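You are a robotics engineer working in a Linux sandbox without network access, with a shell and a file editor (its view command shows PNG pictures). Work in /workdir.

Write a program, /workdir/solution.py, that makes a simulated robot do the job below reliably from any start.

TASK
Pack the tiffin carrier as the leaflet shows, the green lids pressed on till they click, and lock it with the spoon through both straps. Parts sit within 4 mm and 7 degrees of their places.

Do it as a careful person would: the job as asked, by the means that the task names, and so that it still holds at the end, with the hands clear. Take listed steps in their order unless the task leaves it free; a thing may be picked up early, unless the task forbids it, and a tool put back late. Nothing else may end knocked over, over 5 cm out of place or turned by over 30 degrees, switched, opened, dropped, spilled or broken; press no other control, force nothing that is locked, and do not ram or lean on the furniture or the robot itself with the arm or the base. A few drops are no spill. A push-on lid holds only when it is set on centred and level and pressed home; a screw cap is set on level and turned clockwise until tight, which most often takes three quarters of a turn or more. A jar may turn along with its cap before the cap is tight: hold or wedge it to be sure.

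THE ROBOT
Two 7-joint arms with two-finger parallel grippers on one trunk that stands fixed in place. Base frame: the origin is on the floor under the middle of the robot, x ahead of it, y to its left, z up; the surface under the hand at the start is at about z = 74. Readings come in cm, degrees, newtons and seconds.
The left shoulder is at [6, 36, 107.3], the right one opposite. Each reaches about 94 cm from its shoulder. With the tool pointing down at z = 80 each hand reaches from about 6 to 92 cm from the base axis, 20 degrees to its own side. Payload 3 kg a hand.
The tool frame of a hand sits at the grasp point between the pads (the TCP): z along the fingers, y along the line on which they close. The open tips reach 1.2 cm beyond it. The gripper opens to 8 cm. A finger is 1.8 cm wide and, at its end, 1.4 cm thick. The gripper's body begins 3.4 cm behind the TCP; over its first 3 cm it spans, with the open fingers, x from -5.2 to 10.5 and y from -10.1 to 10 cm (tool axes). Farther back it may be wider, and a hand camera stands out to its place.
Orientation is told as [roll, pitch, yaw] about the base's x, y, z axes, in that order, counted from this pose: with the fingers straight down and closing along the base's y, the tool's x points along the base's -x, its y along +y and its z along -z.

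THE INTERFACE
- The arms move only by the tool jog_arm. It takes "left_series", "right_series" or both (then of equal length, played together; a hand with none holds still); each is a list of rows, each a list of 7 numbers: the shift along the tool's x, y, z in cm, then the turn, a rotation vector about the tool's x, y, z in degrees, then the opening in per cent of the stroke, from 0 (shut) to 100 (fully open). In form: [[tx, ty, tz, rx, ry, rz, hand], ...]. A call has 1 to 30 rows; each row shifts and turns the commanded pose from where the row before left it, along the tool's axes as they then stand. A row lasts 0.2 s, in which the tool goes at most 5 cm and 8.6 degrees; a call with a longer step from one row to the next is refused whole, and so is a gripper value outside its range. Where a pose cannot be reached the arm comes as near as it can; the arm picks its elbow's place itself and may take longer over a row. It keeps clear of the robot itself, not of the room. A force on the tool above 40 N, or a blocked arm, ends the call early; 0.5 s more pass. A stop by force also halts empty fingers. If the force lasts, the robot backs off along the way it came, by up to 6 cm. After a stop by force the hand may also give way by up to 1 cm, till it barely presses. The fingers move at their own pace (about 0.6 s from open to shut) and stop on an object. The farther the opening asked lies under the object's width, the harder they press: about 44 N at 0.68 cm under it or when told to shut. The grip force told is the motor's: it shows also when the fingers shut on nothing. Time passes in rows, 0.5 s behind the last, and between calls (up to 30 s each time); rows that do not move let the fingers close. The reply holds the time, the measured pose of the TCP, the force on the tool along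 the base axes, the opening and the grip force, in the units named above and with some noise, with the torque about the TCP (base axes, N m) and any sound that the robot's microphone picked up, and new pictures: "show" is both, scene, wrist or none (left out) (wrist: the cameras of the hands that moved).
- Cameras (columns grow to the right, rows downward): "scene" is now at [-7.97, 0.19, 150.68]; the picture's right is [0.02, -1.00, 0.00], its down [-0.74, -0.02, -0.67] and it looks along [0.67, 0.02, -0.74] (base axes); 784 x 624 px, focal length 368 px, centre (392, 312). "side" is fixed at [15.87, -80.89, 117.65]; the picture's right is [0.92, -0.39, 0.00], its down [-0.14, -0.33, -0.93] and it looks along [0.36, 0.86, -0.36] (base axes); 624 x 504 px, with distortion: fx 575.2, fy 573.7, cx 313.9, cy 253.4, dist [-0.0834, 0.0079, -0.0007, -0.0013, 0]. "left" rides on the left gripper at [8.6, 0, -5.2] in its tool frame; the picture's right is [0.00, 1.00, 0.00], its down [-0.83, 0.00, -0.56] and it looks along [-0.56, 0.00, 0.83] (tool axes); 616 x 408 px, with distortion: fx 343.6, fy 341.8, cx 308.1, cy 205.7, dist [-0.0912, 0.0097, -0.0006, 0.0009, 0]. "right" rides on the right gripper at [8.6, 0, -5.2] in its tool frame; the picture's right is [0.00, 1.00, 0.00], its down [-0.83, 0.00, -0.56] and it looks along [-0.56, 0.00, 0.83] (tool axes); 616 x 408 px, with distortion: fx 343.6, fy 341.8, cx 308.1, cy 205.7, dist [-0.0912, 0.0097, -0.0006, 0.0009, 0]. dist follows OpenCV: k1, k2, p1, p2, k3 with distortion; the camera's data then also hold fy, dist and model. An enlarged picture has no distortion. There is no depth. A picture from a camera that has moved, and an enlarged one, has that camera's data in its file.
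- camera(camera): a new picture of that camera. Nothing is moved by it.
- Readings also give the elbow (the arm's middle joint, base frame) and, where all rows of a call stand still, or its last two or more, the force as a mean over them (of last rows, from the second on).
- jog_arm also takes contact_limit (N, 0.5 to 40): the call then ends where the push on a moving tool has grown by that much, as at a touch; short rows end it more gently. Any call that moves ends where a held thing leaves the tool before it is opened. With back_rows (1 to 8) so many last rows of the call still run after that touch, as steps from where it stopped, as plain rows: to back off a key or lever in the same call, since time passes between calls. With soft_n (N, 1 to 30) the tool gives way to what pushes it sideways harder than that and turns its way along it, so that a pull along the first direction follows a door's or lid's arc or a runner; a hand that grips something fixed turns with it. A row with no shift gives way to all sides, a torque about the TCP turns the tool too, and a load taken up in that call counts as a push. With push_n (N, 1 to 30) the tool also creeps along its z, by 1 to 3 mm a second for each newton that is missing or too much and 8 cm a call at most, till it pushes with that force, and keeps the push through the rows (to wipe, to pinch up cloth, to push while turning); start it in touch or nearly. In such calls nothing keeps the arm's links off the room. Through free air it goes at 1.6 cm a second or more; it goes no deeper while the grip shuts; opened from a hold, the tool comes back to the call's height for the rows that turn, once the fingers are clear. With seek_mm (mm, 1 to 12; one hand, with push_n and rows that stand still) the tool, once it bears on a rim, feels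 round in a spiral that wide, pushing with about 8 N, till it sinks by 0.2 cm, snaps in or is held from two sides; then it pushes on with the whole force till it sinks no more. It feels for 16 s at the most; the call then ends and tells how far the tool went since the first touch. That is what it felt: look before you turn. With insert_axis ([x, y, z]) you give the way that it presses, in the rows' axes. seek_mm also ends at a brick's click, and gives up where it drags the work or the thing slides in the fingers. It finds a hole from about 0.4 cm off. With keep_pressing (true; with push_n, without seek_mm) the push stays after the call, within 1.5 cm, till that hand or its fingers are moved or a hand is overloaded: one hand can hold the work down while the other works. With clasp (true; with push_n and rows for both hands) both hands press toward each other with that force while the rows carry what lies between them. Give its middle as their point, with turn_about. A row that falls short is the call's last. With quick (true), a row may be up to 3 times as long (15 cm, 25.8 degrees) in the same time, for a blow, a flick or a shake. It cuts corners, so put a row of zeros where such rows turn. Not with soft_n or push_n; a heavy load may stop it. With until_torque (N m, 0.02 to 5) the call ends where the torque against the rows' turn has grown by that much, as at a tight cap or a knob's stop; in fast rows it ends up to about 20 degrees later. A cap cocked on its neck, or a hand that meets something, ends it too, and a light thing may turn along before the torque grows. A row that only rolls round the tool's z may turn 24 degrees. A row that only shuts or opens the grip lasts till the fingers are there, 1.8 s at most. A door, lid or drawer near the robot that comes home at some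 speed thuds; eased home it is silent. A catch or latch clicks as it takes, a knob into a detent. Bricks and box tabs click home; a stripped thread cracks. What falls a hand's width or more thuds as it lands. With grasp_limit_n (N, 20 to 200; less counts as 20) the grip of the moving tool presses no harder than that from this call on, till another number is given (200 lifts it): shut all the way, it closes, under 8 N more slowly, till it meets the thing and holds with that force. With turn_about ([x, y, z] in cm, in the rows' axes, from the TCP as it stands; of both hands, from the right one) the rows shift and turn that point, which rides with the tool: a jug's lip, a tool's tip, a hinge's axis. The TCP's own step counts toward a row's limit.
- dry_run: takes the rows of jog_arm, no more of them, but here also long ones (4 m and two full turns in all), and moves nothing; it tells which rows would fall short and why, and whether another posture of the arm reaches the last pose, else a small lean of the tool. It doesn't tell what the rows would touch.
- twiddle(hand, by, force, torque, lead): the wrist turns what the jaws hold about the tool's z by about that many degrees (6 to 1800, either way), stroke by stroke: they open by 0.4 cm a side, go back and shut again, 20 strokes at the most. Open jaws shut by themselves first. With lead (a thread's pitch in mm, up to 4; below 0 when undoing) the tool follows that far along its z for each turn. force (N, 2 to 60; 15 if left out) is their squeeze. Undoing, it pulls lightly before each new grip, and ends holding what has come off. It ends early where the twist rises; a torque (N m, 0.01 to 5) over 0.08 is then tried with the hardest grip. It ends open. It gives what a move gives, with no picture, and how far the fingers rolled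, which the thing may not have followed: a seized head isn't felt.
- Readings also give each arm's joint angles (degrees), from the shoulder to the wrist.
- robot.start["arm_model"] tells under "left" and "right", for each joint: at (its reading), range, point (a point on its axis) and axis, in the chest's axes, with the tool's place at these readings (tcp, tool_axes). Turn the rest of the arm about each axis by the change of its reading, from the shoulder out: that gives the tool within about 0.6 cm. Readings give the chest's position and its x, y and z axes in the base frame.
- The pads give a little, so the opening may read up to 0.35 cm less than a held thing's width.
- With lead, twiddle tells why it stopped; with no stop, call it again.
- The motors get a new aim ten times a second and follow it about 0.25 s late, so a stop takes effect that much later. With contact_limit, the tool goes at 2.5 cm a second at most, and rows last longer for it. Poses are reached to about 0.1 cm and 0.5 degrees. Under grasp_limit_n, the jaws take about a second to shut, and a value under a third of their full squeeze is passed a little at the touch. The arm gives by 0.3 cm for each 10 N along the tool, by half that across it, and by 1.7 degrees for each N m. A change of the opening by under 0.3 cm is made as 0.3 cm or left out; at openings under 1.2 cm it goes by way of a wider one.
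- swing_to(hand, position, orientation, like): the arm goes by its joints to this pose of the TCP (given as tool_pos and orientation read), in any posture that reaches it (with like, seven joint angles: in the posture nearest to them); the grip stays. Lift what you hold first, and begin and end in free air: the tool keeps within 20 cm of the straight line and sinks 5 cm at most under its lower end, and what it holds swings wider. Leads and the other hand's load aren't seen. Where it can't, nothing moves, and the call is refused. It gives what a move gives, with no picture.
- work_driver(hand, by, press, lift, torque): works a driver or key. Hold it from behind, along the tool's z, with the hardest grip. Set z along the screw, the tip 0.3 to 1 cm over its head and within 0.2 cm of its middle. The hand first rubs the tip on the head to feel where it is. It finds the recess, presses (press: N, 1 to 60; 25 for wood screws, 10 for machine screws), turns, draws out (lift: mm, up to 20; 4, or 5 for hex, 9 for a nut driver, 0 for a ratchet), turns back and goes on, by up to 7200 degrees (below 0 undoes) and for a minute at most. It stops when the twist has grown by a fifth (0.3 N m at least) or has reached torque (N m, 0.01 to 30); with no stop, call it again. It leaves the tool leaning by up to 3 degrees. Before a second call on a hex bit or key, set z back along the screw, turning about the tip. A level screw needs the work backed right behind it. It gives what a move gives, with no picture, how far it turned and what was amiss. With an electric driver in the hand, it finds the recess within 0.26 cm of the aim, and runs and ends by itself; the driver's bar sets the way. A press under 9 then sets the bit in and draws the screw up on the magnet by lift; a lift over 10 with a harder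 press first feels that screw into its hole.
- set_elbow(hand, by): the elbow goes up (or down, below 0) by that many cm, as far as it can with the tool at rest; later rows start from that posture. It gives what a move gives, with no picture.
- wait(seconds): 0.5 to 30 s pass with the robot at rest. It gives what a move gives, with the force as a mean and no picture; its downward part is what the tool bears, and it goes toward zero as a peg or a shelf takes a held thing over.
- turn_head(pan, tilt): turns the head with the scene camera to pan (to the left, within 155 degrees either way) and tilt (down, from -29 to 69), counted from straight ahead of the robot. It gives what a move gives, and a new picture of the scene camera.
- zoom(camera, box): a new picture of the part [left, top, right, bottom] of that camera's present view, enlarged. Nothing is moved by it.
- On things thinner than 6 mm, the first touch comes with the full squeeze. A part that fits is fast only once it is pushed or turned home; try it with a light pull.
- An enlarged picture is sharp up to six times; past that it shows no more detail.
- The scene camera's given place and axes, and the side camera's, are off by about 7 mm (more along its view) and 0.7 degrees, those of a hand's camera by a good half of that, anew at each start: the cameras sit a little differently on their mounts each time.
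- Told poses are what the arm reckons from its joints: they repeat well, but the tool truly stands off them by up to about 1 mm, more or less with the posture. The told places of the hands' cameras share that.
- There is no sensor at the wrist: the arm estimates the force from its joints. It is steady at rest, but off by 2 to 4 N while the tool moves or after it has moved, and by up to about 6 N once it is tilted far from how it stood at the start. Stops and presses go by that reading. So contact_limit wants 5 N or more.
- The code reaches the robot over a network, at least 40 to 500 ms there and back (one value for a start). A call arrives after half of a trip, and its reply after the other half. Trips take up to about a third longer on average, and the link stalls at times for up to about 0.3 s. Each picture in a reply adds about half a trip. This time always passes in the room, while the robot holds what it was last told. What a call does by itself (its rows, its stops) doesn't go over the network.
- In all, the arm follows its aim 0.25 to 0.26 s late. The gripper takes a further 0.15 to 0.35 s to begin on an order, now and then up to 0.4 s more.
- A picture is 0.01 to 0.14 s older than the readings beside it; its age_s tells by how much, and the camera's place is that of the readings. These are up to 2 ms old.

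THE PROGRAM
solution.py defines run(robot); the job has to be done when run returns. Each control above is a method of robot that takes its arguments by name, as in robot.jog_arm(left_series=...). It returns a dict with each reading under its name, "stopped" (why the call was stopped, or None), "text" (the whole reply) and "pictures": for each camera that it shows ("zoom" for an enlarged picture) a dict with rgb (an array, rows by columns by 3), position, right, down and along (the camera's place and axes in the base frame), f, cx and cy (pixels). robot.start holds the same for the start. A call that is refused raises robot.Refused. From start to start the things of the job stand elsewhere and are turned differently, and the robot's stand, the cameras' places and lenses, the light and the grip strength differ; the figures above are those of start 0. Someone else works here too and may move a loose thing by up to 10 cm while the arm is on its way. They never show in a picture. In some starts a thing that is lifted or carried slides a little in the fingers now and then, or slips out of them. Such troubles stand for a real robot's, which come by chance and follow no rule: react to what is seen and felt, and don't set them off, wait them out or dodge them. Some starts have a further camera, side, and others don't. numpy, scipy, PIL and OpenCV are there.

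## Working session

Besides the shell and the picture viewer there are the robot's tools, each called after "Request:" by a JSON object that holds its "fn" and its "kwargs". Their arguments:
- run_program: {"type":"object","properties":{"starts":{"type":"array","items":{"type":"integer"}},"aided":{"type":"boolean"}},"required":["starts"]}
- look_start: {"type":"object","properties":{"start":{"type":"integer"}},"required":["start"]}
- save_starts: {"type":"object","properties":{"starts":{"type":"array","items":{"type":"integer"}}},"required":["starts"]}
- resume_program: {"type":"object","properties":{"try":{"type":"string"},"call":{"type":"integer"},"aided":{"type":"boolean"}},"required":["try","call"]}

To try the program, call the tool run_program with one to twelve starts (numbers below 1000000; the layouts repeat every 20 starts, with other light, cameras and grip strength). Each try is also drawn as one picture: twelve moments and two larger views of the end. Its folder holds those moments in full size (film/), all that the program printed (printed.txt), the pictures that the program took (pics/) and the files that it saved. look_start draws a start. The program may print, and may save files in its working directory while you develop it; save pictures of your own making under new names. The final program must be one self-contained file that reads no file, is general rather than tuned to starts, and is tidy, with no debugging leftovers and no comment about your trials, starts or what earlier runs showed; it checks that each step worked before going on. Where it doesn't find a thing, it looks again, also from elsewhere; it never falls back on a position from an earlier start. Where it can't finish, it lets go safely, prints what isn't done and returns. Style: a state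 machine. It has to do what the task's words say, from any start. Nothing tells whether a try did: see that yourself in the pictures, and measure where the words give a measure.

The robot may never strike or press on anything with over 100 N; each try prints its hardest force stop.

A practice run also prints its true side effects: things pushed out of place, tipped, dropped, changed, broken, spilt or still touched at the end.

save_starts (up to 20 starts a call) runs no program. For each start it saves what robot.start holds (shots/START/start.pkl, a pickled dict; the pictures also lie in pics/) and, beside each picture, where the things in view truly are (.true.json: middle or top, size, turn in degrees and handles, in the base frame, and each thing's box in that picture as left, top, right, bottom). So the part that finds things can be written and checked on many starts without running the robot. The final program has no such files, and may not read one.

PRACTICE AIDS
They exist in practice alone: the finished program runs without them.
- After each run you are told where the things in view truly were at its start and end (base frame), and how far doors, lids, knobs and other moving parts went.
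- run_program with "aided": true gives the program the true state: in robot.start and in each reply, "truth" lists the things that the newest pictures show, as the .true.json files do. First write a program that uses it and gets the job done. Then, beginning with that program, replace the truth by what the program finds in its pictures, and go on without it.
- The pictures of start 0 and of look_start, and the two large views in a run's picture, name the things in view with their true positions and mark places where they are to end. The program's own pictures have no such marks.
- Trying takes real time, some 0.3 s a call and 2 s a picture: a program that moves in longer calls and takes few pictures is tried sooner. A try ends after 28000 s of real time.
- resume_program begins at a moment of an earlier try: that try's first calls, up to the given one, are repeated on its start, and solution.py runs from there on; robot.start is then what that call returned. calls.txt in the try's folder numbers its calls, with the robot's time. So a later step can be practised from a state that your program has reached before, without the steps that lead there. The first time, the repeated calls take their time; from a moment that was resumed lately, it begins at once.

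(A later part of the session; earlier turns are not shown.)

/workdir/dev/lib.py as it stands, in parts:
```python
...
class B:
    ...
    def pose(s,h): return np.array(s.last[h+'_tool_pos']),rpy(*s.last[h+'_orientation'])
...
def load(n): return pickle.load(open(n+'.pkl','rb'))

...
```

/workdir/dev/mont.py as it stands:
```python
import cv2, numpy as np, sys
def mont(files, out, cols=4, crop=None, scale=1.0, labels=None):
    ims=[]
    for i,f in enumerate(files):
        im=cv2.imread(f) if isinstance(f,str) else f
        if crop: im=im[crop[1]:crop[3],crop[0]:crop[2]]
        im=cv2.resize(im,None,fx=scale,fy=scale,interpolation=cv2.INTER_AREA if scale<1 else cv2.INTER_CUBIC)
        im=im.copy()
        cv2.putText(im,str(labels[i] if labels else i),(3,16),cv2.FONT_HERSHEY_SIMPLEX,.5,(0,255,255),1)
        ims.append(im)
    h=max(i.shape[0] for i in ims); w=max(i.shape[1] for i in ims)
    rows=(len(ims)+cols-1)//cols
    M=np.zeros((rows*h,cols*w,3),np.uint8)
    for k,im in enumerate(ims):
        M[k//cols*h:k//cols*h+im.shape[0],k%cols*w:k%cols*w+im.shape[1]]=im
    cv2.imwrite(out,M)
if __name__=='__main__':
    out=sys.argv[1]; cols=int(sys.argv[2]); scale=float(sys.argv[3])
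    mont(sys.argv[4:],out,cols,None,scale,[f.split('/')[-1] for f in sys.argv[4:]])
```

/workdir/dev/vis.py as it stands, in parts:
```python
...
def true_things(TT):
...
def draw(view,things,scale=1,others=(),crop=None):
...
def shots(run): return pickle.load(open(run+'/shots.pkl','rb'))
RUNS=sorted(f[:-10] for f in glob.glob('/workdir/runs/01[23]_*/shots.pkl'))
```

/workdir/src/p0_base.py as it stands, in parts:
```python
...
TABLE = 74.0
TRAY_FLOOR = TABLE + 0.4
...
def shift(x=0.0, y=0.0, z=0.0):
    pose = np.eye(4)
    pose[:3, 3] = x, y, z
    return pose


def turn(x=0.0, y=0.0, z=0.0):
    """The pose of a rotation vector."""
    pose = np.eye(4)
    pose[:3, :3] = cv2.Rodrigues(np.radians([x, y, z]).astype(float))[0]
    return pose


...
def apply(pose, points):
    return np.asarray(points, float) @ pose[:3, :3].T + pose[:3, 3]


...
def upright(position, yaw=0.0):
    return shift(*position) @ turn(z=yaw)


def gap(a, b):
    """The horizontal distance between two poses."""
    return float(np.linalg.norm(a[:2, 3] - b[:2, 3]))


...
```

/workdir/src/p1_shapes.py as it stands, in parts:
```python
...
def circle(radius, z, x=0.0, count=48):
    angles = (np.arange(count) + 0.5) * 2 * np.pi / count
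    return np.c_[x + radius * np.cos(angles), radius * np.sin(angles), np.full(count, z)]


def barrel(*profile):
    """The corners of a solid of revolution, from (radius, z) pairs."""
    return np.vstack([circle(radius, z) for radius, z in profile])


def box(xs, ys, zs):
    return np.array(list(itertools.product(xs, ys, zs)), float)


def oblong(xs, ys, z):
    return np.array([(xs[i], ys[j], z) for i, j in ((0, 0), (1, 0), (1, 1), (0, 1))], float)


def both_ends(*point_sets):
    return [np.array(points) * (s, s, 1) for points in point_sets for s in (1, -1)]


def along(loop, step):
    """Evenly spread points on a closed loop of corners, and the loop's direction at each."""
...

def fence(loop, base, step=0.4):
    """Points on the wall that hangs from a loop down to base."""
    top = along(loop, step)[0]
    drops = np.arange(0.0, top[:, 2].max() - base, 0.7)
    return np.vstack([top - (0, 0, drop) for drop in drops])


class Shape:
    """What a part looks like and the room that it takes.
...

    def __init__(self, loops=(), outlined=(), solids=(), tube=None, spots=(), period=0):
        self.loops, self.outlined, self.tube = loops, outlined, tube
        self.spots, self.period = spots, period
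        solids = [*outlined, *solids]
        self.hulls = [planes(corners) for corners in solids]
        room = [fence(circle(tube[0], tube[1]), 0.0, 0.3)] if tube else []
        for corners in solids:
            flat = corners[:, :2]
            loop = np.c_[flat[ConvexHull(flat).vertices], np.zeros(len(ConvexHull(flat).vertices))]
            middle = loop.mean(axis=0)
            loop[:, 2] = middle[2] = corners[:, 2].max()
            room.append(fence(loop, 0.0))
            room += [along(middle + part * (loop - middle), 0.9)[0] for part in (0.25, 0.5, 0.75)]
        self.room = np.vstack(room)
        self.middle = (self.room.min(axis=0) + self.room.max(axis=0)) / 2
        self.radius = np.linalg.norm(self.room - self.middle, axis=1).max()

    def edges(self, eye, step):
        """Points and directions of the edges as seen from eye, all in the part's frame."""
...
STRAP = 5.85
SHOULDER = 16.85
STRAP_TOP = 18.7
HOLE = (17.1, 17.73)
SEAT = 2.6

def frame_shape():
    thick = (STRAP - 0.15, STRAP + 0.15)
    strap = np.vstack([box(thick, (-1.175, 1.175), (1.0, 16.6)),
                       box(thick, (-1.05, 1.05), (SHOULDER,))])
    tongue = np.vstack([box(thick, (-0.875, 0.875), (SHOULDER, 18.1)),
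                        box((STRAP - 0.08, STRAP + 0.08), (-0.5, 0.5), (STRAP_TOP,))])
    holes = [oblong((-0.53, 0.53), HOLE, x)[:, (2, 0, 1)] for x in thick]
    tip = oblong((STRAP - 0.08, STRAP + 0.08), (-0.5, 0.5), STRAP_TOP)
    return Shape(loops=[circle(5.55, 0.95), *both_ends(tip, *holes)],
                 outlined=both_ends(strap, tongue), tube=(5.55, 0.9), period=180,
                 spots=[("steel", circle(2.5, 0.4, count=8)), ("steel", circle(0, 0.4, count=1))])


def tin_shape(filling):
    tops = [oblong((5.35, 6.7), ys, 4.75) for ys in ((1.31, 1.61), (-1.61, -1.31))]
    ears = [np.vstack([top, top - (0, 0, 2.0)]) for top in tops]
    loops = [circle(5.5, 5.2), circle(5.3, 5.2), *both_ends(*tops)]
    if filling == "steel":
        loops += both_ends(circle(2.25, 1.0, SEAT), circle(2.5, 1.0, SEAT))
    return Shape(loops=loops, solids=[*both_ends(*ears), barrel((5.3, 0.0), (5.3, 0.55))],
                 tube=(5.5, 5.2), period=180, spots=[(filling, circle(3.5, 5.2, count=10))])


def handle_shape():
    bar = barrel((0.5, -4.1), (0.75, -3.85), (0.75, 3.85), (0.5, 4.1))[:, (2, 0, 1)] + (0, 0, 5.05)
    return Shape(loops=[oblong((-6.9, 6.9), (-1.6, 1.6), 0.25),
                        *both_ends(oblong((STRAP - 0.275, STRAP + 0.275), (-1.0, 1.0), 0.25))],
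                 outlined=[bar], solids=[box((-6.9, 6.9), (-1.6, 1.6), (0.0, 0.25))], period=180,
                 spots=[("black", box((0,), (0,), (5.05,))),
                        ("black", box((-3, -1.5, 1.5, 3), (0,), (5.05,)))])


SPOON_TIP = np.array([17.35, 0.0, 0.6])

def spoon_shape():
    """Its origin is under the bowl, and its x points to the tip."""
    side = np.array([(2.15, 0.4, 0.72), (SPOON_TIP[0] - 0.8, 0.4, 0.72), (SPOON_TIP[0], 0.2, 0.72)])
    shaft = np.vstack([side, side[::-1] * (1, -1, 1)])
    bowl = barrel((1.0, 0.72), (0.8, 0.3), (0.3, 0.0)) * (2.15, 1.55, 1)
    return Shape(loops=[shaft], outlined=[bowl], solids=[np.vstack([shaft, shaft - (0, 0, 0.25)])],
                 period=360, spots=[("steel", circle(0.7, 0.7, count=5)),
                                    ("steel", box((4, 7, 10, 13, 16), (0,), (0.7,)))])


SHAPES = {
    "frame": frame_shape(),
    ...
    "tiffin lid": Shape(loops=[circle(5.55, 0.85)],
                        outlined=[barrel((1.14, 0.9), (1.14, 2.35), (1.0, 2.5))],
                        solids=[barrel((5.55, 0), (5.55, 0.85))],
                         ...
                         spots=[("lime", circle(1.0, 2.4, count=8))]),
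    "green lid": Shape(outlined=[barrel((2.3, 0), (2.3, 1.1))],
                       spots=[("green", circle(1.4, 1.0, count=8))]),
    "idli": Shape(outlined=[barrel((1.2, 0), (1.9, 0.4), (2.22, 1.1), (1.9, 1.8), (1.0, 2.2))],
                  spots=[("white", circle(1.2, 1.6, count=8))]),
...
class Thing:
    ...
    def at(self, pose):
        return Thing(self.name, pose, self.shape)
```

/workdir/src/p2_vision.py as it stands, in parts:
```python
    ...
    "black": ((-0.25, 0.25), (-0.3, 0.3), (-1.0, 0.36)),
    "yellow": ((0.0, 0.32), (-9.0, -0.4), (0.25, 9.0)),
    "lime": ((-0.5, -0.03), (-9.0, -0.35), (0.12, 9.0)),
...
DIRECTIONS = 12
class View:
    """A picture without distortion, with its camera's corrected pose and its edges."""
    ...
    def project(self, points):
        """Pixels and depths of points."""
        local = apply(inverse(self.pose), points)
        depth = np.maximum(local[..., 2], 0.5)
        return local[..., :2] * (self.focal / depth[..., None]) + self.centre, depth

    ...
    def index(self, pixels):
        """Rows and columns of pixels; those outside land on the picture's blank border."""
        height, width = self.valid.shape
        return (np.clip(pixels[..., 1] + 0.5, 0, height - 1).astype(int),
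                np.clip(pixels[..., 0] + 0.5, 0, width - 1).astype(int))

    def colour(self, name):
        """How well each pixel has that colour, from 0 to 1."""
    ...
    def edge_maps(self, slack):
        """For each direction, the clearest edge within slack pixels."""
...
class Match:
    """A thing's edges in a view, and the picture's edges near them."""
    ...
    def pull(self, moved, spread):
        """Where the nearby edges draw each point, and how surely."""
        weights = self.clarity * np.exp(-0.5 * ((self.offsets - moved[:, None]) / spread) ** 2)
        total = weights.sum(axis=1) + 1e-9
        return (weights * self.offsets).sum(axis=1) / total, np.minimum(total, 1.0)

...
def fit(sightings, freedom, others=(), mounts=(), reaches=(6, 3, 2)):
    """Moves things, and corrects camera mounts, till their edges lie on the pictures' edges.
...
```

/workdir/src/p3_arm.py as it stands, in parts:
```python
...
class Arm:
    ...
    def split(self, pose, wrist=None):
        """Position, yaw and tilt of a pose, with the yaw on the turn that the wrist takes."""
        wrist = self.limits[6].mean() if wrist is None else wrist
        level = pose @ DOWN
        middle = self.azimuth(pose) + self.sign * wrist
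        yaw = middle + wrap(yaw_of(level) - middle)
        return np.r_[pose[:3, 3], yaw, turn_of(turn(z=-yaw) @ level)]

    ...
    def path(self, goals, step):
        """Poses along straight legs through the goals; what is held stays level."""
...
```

View /workdir/view/a.png

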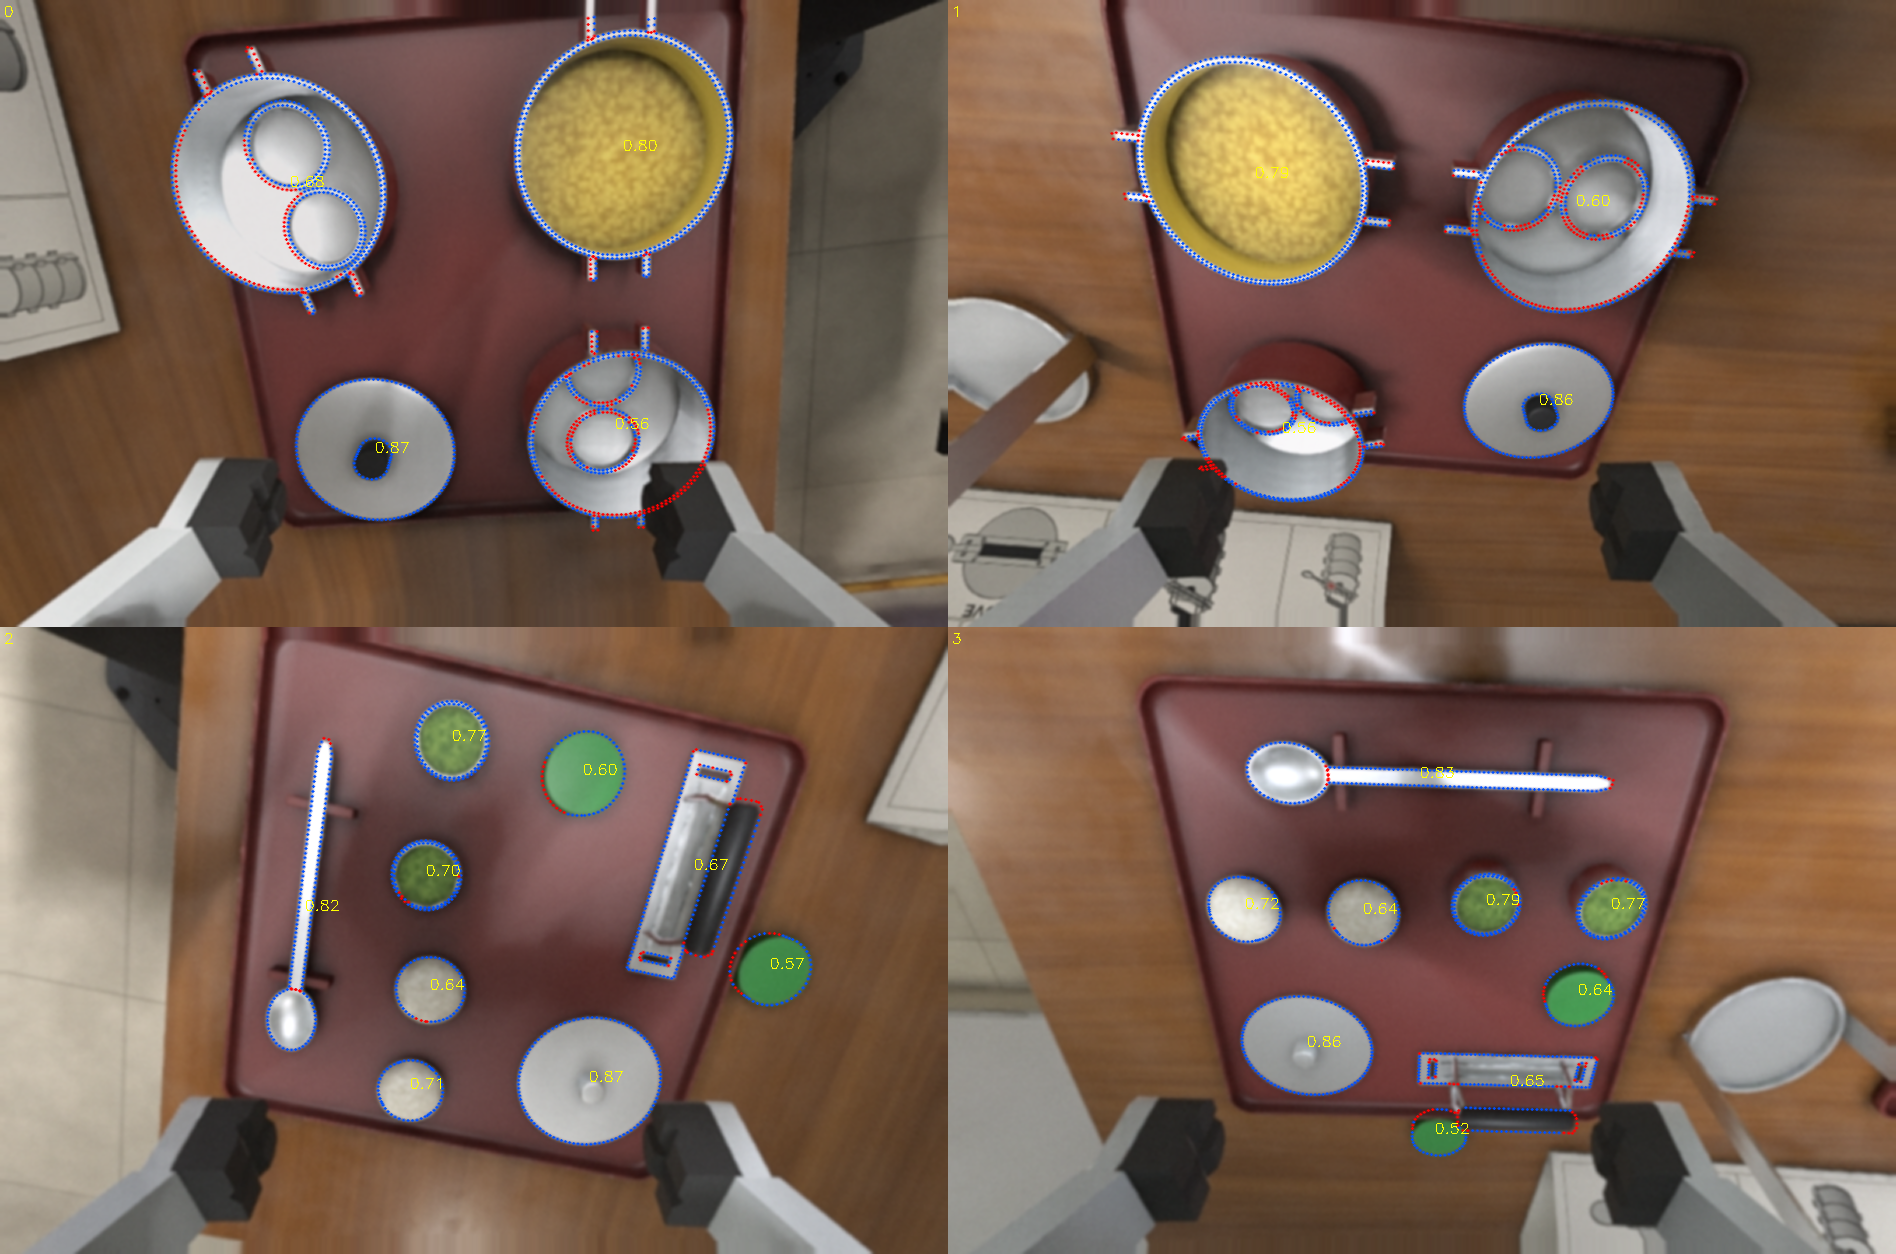

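```bash
cd /workdir; cat > dev/t2.py <<'E'
from vis import *
import lib
D=dict(fr=5.55,fz=.95,su0=5.7,su1=6.0,sw=1.175,sh=16.85,tw=.875,tz=18.1,top=18.7,topw=.5,topt=.08,hw=.53,h0=17.1,h1=17.73,
 ro=5.5,ri=5.3,rz=5.2,eu=6.7,e0=1.31,e1=1.61,ez=4.75,s0=2.25,s1=2.5,sz=1.0,su=2.6,
 pr=4.95,pz=.3,lr=5.55,lz=.85,kr=1.14,k0=.9,k1=2.5,por=2.0,pir=1.87,poz=2.6,gr=2.3,gb=2.3,g0=0.,g1=1.1,
 ir=2.22,iz=1.1,ir1=1.9,ir0=1.9,hl=6.9,hwid=1.6,hz=.25,sl0=5.575,sl1=6.125,slw=1.0,br=.75,bl=4.1,bz=5.05,
 tip=17.35,shw=.4,shz=.72,tipw=.2,tap=.8,bx=2.15,by=1.55,bwz=.72,bwr=.8)
def build(n,D):
    d=type('D',(),D)
    if n=='frame':
        thick=(d.su0,d.su1); c=(d.su0+d.su1)/2
        strap=np.vstack([box(thick,(-d.sw,d.sw),(1.,d.sh-.25)),box(thick,(-1.05,1.05),(d.sh,))])
        tongue=np.vstack([box(thick,(-d.tw,d.tw),(d.sh,d.tz)),box((c-d.topt,c+d.topt),(-d.topw,d.topw),(d.top,))])
        holes=[oblong((-d.hw,d.hw),(d.h0,d.h1),x)[:,(2,0,1)] for x in thick]
        return Shape(loops=[circle(d.fr,d.fz),*both_ends(oblong((c-d.topt,c+d.topt),(-d.topw,d.topw),d.top),*holes)],outlined=both_ends(strap,tongue),tube=(5.55,.9))
    if 'tin' in n.split():
        tops=[oblong((5.35,d.eu),ys,d.ez) for ys in ((d.e0,d.e1),(-d.e1,-d.e0))]
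        ears=[np.vstack([t,t-(0,0,2.)]) for t in tops]
        loops=[circle(d.ro,d.rz),circle(d.ri,d.rz),*both_ends(*tops)]
        if n=='empty tin': loops+=both_ends(circle(d.s0,d.sz,d.su),circle(d.s1,d.sz,d.su))
        return Shape(loops=loops,solids=both_ends(*ears),tube=(5.5,5.2))
    if n=='inner plate': return Shape(loops=[circle(d.pr,d.pz)],solids=[barrel((.83,.3),(.83,1.6))])
    if n=='tiffin lid': return Shape(loops=[circle(d.lr,d.lz)],outlined=[barrel((d.kr,d.k0),(d.kr,d.k1-.15),(d.kr-.14,d.k1))])
    if n=='chutney pot': return Shape(loops=[circle(d.por,d.poz),circle(d.pir,d.poz)],solids=[barrel((1.8,0),(1.8,2.))])
    if n=='green lid': return Shape(outlined=[barrel((d.gb,d.g0),(d.gr,d.g1))])
    if n=='idli': return Shape(outlined=[barrel((1.2,0),(d.ir0,.4),(d.ir,d.iz),(d.ir1,1.8),(1.,2.2))])
    if n=='handle':
        bar=barrel((d.br-.25,-d.bl),(d.br,.25-d.bl),(d.br,d.bl-.25),(d.br-.25,d.bl))[:,(2,0,1)]+(0,0,d.bz)
        return Shape(loops=[oblong((-d.hl,d.hl),(-d.hwid,d.hwid),d.hz),*both_ends(oblong((d.sl0,d.sl1),(-d.slw,d.slw),d.hz))],outlined=[bar])
    if n=='spoon':
        side=np.array([(2.15,d.shw,d.shz),(d.tip-d.tap,d.shw,d.shz),(d.tip,d.tipw,d.shz)])
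        return Shape(loops=[np.vstack([side,side[::-1]*(1,-1,1)])],outlined=[barrel((1.,d.bwz),(d.bwr,.3),(.3,0))*(d.bx,d.by,1)])
K={'frame':'fr fz su0 su1 sw sh tw tz top topw topt hw h0 h1','empty tin':'ro ri rz eu e0 e1 ez s0 s1 sz su','inner plate':'pr pz','tiffin lid':'lr lz kr k0 k1','chutney pot':'por pir poz','green lid':'gr gb g0 g1','idli':'ir iz ir1 ir0','handle':'hl hwid hz sl0 sl1 slw br bl bz','spoon':'tip shw shz tipw tap bx by bwz bwr'}
data=[]
for run in RUNS[:1]+RUNS[1:2]+RUNS[3:8]:
    S=shots(run); base=true_things(S[0]['truth'])
    for side,names in (('left',('rice tin','empty tin','tiffin lid','frame')),('right',('inner plate','chutney pot','green lid','idli','handle','spoon','frame'))):
        mount=np.eye(4)
        V=[View(s['pic'],mount) for s in S if s['name'].startswith(side)]
        if run==RUNS[0]:
            for f in glob.glob('runs/004_start0/*.pkl')+glob.glob('runs/005_start0/*.pkl'):
                P=pickle.load(open(f,'rb'))
                if 'f' in P and any(k in f for k in (('tin_','rice_','lid_obl') if side=='left' else ('plate','handle','spoon','pot_'))): V.append(View(P,mount))
        th=[t.at(t.pose.copy()) for t in base if t.name in names]
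        data.append((mount,V,th))
def refit(r):
    for mount,V,th in data:
        for t in th: t.shape=SH[t.name]
        fit([(v,t) for v in V for t in th],{t:[.3,.3,.01,.01,.01,2] for t in th},[],[(mount,[.4]*6)],r)
SH={n:build(n,D) for n in SHAPES}; refit((12,8,4,2))
for sweep in range(2):
    for n,keys in K.items():
        sg=[(v,t) for _,V,th in data for v in V for t in th if t.name==n and Match(v,t,[],2).quality>.35]
        for k in keys.split():
            best=[]; xs=np.array([-.2,-.1,-.05,0,.05,.1,.2])*(1 if sweep==0 else .5)*(3 if k in('bl','k0','g0','iz','sz','ez') else 1)
            for dx in xs:
                try: sh=build(n,{**D,k:D[k]+dx})
                except Exception: best.append(0); continue
                ms=[Match(v,Thing(n,t.pose,sh),[],2) for v,t in sg]
                best.append(sum(m.pull(np.zeros(m.count),.8)[1].sum() for m in ms)/sum(m.count for m in ms))
            i=int(np.argmax(best)); x=xs[i]
            if 0<i<6: c=np.polyfit(xs[i-1:i+2],best[i-1:i+2],2); x=-c[1]/2/c[0]
            D[k]+=x
        print(n,len(sg),round(max(best),3),{k:round(float(D[k]),2) for k in keys.split()},flush=True)
    SH={n:build(n,D) for n in SHAPES}; refit((4,2))
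E
timeout 570 python3 dev/t2.py | tail -9
```

```text
frame 67 0.629 {'fr': 5.58, 'fz': 0.96, 'su0': 5.69, 'su1': 5.98, 'sw': 1.17, 'sh': 16.79, 'tw': 0.88, 'tz': 18.04, 'top': 18.72, 'topw': 0.52, 'topt': 0.13, 'hw': 0.23, 'h0': 17.4, 'h1': 17.43}
empty tin 63 0.698 {'ro': 5.52, 'ri': 5.52, 'rz': 5.18, 'eu': 6.67, 'e0': 1.29, 'e1': 1.7, 'ez': 4.59, 's0': 2.22, 's1': 2.45, 'sz': 1.12, 'su': 2.55}
inner plate 34 0.931 {'pr': 4.97, 'pz': 0.3}
tiffin lid 31 0.903 {'lr': 5.56, 'lz': 0.84, 'kr': 1.15, 'k0': 1.13, 'k1': 2.59}
chutney pot 85 0.802 {'por': 1.99, 'pir': 1.98, 'poz': 2.59}
green lid 94 0.742 {'gr': 2.29, 'gb': 2.28, 'g0': -0.02, 'g1': 1.08}
idli 65 0.856 {'ir': 2.28, 'iz': 1.19, 'ir1': 1.92, 'ir0': 1.94}
handle 52 0.766 {'hl': 6.9, 'hwid': 1.6, 'hz': 0.3, 'sl0': 5.61, 'sl1': 6.09, 'slw': 0.95, 'br': 0.77, 'bl': 4.0, 'bz': 4.95}
spoon 42 0.858 {'tip': 17.3, 'shw': 0.41, 'shz': 0.71, 'tipw': 0.18, 'tap': 0.74, 'bx': 2.2, 'by': 1.59, 'bwz': 0.74, 'bwr': 0.5}
```

```bash
cd /workdir; python3 - <<'E'
import json,glob
seen={}
for i in range(20):
    for f in glob.glob(f'shots/{i}/pics/*.true.json'):
        T=json.load(open(f)); T=T['things'] if isinstance(T,dict) and 'things' in T else T
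        fr=[t for t in T if 'frame' in t['name']]
        for t in T:
            if 'leaflet' in t['name'] or 'tray' in t['name']: seen.setdefault((t['name'],tuple(t['size'])),{})[i]=(t['centre'][0],t['centre'][1],t['yaw'])
for k,v in seen.items(): print(k,len(v),v if 'leaf' in k[0] else '')
E
python3 - <<'E'
import sys; sys.path.insert(0,'/workdir/dev')
from vis import *
ims=[]
for run in (RUNS[2],RUNS[6]):
    S=shots(run); im=S[0]['pic']['rgb'][:,:,::-1]; v=View(S[0]['pic'],np.eye(4))
    c=v.project(np.array([74.4,-21.1,87.3]) if run==RUNS[2] else np.array([74.2,-3.3,87.3]))[0].astype(int)
    ims.append(cv2.resize(im[c[1]-75:c[1]+75,c[0]-105:c[0]+105],None,fx=3,fy=3,interpolation=cv2.INTER_CUBIC)); print(run,c)
    S=S
mont(ims,'/workdir/view/a.png',2)
E
```

```text
('lunch tray', (31.0, 32.0, 1.8)) 20 
('tin tray', (33.0, 32.0, 1.4)) 17 
('tiffin leaflet', (42.0, 19.3, 26.5)) 3 {3: (74.4, -21.1, -86.0), 16: (74.2, -3.3, -89.0), 17: (79.9, -12.2, -89.0)}
/workdir/runs/012_start3 [408 217]
/workdir/runs/013_start36 [444 166]
```

View /workdir/view/a.png

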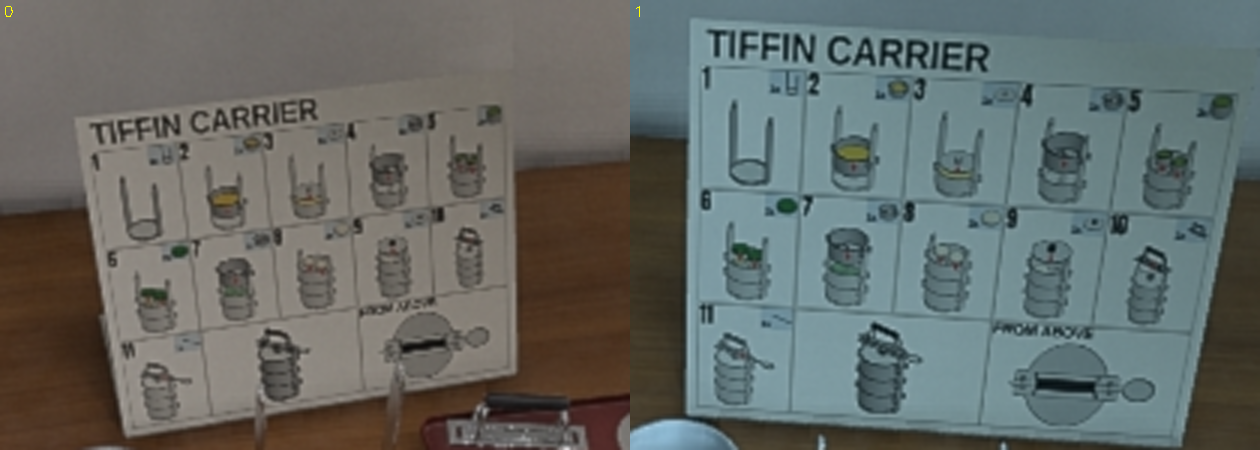

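```bash
cd /workdir; python3 - <<'E'
s=open('src/p1_shapes.py').read()
rep=[("oblong((5.35, 6.7), ys, 4.75) for ys in ((1.31, 1.61), (-1.61, -1.31))","oblong((5.35, 6.67), ys, 4.6) for ys in ((1.31, 1.66), (-1.66, -1.31))"),
("circle(2.25, 1.0, SEAT), circle(2.5, 1.0, SEAT)","circle(2.22, 1.1, SEAT), circle(2.46, 1.1, SEAT)"),("SEAT = 2.6","SEAT = 2.55"),("SHOULDER = 16.85","SHOULDER = 16.8"),
("(SHOULDER, 18.1)","(SHOULDER, 18.05)"),("STRAP - 0.08, STRAP + 0.08","STRAP - 0.1, STRAP + 0.1"),("(1.0, 16.6)","(1.0, 16.55)"),
("barrel((0.5, -4.1), (0.75, -3.85), (0.75, 3.85), (0.5, 4.1))[:, (2, 0, 1)] + (0, 0, 5.05)","barrel((0.5, -4.0), (0.76, -3.75), (0.76, 3.75), (0.5, 4.0))[:, (2, 0, 1)] + (0, 0, BAR)"),
("(-1.6, 1.6), 0.25)","(-1.6, 1.6), 0.3)"),("(STRAP - 0.275, STRAP + 0.275), (-1.0, 1.0), 0.25","(STRAP - 0.25, STRAP + 0.25), (-0.97, 0.97), 0.3"),("(-1.6, 1.6), (0.0, 0.25))","(-1.6, 1.6), (0.0, 0.3))"),("(5.05,)","(BAR,)"),
("SEAT = 2.55","SEAT = 2.55\nBAR = 4.95"),("[17.35, 0.0, 0.6]","[17.3, 0.0, 0.6]"),("(1.0, 0.72), (0.8, 0.3), (0.3, 0.0)) * (2.15, 1.55, 1)","(1.0, 0.73), (0.7, 0.3), (0.25, 0.0)) * (2.18, 1.57, 1)"),
("(1.14, 0.9), (1.14, 2.35), (1.0, 2.5)","(1.14, 1.1), (1.14, 2.4), (1.0, 2.55)"),("(1.9, 0.4), (2.22, 1.1), (1.9, 1.8)","(1.92, 0.4), (2.25, 1.15), (1.9, 1.8)"),
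("barrel((2.3, 0), (2.3, 1.1))","barrel((2.29, 0), (2.29, 1.1))"),
("def __init__(self, loops=(), outlined=(), solids=(), tube=None, spots=(), period=0):","def __init__(self, loops=(), outlined=(), solids=(), tube=None, spots=(), period=0, room=None):"),
("""        room = [fence(circle(tube[0], tube[1]), 0.0, 0.3)] if tube else []
        for corners in solids:
            flat = corners[:, :2]
            loop = np.c_[flat[ConvexHull(flat).vertices], np.zeros(len(ConvexHull(flat).vertices))]
            middle = loop.mean(axis=0)
            loop[:, 2] = middle[2] = corners[:, 2].max()
            room.append(fence(loop, 0.0))
            room += [along(middle + part * (loop - middle), 0.9)[0] for part in (0.25, 0.5, 0.75)]
        self.room = np.vstack(room)
""","""        if room is None:
            room = [pillar(corners) for corners in solids] + ([fence(circle(*tube))] if tube else [])
        self.room = np.vstack(room)
"""),
('''def fence(loop, base, step=0.4):
    """Points on the wall that hangs from a loop down to base."""
    top = along(loop, step)[0]
    drops = np.arange(0.0, top[:, 2].max() - base, 0.7)
    return np.vstack([top - (0, 0, drop) for drop in drops])
''','''def fence(loop):
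    """Points on the wall that hangs down from a level loop."""
    top = along(loop, 0.35)[0]
    return np.vstack([top - (0, 0, drop) for drop in np.arange(0.0, top[0, 2], 0.7)])


def pillar(corners):
    """Points on the upright prism around a convex solid."""
    loop = corners[ConvexHull(corners[:, :2]).vertices]
    loop[:, 2] = corners[:, 2].max()
    middle = loop.mean(axis=0)
    tops = [along(middle + part * (loop - middle), 0.9)[0] for part in (0.25, 0.5, 0.75)]
    return np.vstack([fence(loop), *tops])
'''),
("SHAPES = {",'''def tray_shape(length):
    def rim(inset, z):
        corner = circle(1.8 - inset, z, count=24)
        return corner + np.sign(corner) * (length / 2 - 1.8, 14.2, 0)

    return Shape(outlined=[np.vstack([rim(0.0, 1.4), rim(0.0, 1.0), rim(0.5, 0.0)])], period=180,
                 spots=[("red", circle(13.5, 0.4, count=24)), ("red", along(rim(0.6, 1.0), 4.0)[0])],
                 room=[fence(rim(0.0, 1.4)), fence(rim(0.6, 1.4))])


def leaflet_shape():
    front = np.array([(-21, -9.65, 0), (21, -9.65, 0), (21, 0, 26.5), (-21, 0, 26.5)], float)
    tent = np.vstack([front, front[:2] * (1, -1, 1)])
    levels = [oblong((-21, 21), (-9.65 * part, 9.65 * part + 0.1), 26.5 * (1 - part))
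              for part in np.linspace(0, 1, 24)]
    return Shape(loops=[front], solids=[tent], period=360,
                 spots=[("paper", box((-6, 0, 6), (-6,), (10,))),
                        ("paper", box(np.linspace(-19, 19, 9), (-9.4,), (0.7,)))],
                 room=[along(level, 1.0)[0] for level in levels])


SHAPES = {
    "leaflet": leaflet_shape(),
    "tin tray": tray_shape(33.0),
    "lunch tray": tray_shape(31.0),'''),
]
for a,b in rep:
    assert a in s,a
    s=s.replace(a,b)
open('src/p1_shapes.py','w').write(s)
s=open('src/p2_vision.py').read()
s=s.replace('''    "yellow":''','''    "paper": ((-0.16, 0.22), (-0.32, 0.16), (0.2, 9.0)),
    "red": ((0.2, 9.0), (-0.17, 0.25), (-1.0, 0.6)),
    "yellow":''')
s+='''

def colour_score(view, pose, spots, offsets):
    """How well a set of spots has its colour, with the thing shifted by each of the offsets."""
    name, points = spots
    pixels = view.project(apply(pose, points) + offsets[:, None])[0]
    return view.colour(name)[view.index(pixels)].mean(axis=1)


def sweep(view, thing, offsets, yaws, step, others, coloured=True):
    """For each of the offsets, the thing's best score and the turn that gives it."""
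    distance = np.linalg.norm(thing.pose[:3, 3] - view.pose[:3, 3])
    maps = view.edge_maps(int(np.clip(round(0.6 * step * view.focal / distance), 1, 6)))
    scores = np.zeros((len(yaws), len(offsets)))
    for row, yaw in zip(scores, yaws):
        turned = thing.at(thing.pose @ turn(z=yaw))
        points, _, normals, _ = view.edges(turned, others, 3.0)
        few = slice(None, None, len(points) // 120 + 1)
        bins = np.round(np.arctan2(normals[few, 1], normals[few, 0]) / np.pi * DIRECTIONS).astype(int)
        pixels = view.project(points[few] + offsets[:, None])[0]
        row[:] = maps[(bins % DIRECTIONS, *view.index(pixels))].sum(axis=1) / (len(bins) + 3)
        for spots in thing.shape.spots if coloured else ():
            row *= 0.5 + 0.5 * colour_score(view, turned.pose, spots, offsets)
    return scores.max(axis=0), np.asarray(yaws)[scores.argmax(axis=0)]


def grid(radius, step):
    ticks = np.arange(-round(radius / step), round(radius / step) + 1) * step
    return box(ticks, ticks, (0.0,))


def candidates(view, name, z, others, yaws=None):
    """Places anywhere in a view where a thing of that kind may stand, the likeliest first."""
    shape = SHAPES[name]
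    if yaws is None:
        yaws = np.arange(0.0, shape.period or 1.0, 4.0 if name == "spoon" else 6.0)
    step = 1.0 if shape.radius > 15 else 0.5
    tile = grid(5.5, step)
    found = []
    for x, y in itertools.product(np.arange(26, 100, 11.5), np.arange(-72, 60, 11.5)):
        thing = Thing(name, shift(x, y, z))
        spots = shape.spots[0]
        offsets = tile[colour_score(view, thing.pose @ turn(z=np.median(yaws)), spots, tile) > 0.5]
        if len(offsets):
            scores, turns = sweep(view, thing, offsets, yaws, step, others)
            found += [(s, upright(o + (x, y, z), t)) for s, o, t in zip(scores, offsets, turns)
                      if s > 0.2]
    best = []
    for _, pose in sorted(found, key=lambda pair: -pair[0]):
        if all(gap(pose, other.pose) > 2.0 for other in best):
            best.append(Thing(name, pose))
            if len(best) == 6:
                break
    return best


def standing(thing, slack=0.4, twist=3.0):
    """The freedom of a thing that stands on a known level."""
    return [slack, slack, 0.02, 0.02, 0.02, twist if thing.shape.period else 0.01]


def likeness(match):
    """How well a fitted thing's edges and colours show, from 0 to 1."""
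    here = np.zeros((1, 3))
    colours = [colour_score(match.view, match.thing.pose, spots, here)[0]
               for spots in match.thing.shape.spots]
    return match.quality * np.prod(0.4 + 0.6 * np.array(colours))
'''
open('src/p2_vision.py','w').write(s)
s=open('dev/vis.py').read().replace("NAMES={","NAMES={'tin tray':'tin tray','lunch tray':'lunch tray','tiffin leaflet':'leaflet',"); open('dev/vis.py','w').write(s)
E
cat > dev/t3.py <<'E'
from vis import *
ORDER=['leaflet','tin tray','lunch tray','rice tin','tiffin lid','empty tin','frame','inner plate','handle','spoon','chutney pot','green lid','idli']
ims=[]
for run in RUNS:
    S=shots(run); base=true_things(S[0]['truth']); mount=np.eye(4)
    V=[View(s['pic'],mount) for s in S[1:4]]; W=View(S[0]['pic'],mount); line=''; t0=time.time(); got=[]
    for n in ORDER:
        big=n in ORDER[:3]; C=[]
        z=TABLE if big or n=='frame' else 75.3 if n=='spoon' else TRAY_FLOOR
        for v in ([W] if big else V):
            for c in candidates(v,n,z,[g for g in got if g.name=='leaflet'],np.arange(-114,-65,2.) if big else None):
                m=fit([(v,c)],{c:standing(c)},[g for g in got if 'tray' not in g.name and not big],reaches=(5,3))[0]
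                C.append((likeness(m),c))
        C.sort(key=lambda p:-p[0]); tr=[b for b in base if b.name==n]
        good=[max([s for s,c in C if gap(c.pose,b.pose)<3],default=0) for b in tr]
        bad=[s for s,c in C if all(gap(c.pose,b.pose)>=3 for b in tr)]
        line+=' %s %s/%.2f'%(''.join(w[:2] for w in n.split()),','.join('%.2f'%g for g in good),max(bad,default=0))
        k=0
        for s,c in C:
            if k<(2 if n in('empty tin','chutney pot','green lid','idli') else 1) and all(gap(c.pose,g.pose)>3 for g in got if g.name==n): got.append(c); k+=1
    print(run[-3:],line.replace('0.','.'),round(time.time()-t0,1),flush=True)
    ims.append(draw(W,[g for g in got if g.name in ORDER[:3]],1.5,crop=20))
mont(ims[3:9],'view/a.png',3)
E
python3 dev/t3.py
```

```text
rt0  le /.40 titr /.24 lutr /.28 riti .08/.59 tili .00/.51 emti .00,.00/.58 fr .00/.43 inpl .00/.62 ha .00/.66 sp .85/.50 chpo .72,.70/.73 grli .00,.00/.62 id .76,.75/.53 28.6
rt1  le /.59 titr /.47 lutr /.58 riti .72/.20 tili .79/.33 emti .51,.53/.20 fr .00/.39 inpl .79/.63 ha .78/.36 sp .88/.56 chpo .78,.78/.00 grli .77,.74/.09 id .75,.74/.55 25.6
rt3  le /.46 titr /.39 lutr .00/.33 riti .76/.16 tili .84/.18 emti .64,.60/.28 fr .00/.38 inpl .00/.59 ha .66/.42 sp .63/.49 chpo .75,.72/.00 grli .63,.61/.00 id .74,.00/.74 29.1
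t25  le /.58 titr /.45 lutr .54/.36 riti .43/.15 tili .45/.37 emti .42,.40/.41 fr .54/.49 inpl .00/.49 ha .00/.60 sp .81/.57 chpo .73,.72/.00 grli .58,.58/.00 id .61,.00/.60 32.8
t27  le /.63 titr /.41 lutr /.58 riti .67/.23 tili .78/.38 emti .57,.53/.45 fr .00/.40 inpl .82/.60 ha .81/.52 sp .87/.61 chpo .77,.78/.12 grli .76,.75/.00 id .76,.76/.63 46.8
t28  le /.54 titr /.47 lutr /.64 riti .73/.14 tili .86/.36 emti .59,.61/.39 fr .57/.38 inpl .87/.60 ha .80/.50 sp .87/.63 chpo .77,.67/.00 grli .74,.75/.00 id .79,.77/.59 43.0
t36  le /.45 titr /.44 lutr /.44 riti .80/.12 tili .89/.25 emti .63,.65/.48 fr .00/.43 inpl .82/.60 ha .72/.28 sp .86/.63 chpo .79,.78/.00 grli .72,.73/.10 id .80,.78/.60 35.9
t37  le /.54 titr /.46 lutr /.56 riti .77/.10 tili .89/.33 emti .64,.57/.40 fr .00/.62 inpl .86/.43 ha .79/.42 sp .86/.62 chpo .76,.81/.00 grli .73,.71/.00 id .76,.75/.58 41.0
t38  le /.44 titr /.39 lutr /.54 riti .76/.23 tili .73/.26 emti .61,.63/.40 fr .00/.59 inpl .87/.56 ha .73/.24 sp .86/.56 chpo .78,.77/.11 grli .73,.74/.00 id .74,.77/.56 39.0
t39  le /.52 titr /.46 lutr /.58 riti .72/.22 tili .86/.38 emti .60,.59/.43 fr .65/.48 inpl .87/.53 ha .80/.47 sp .87/.54 chpo .78,.74/.00 grli .76,.71/.14 id .75,.78/.57 39.9
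```

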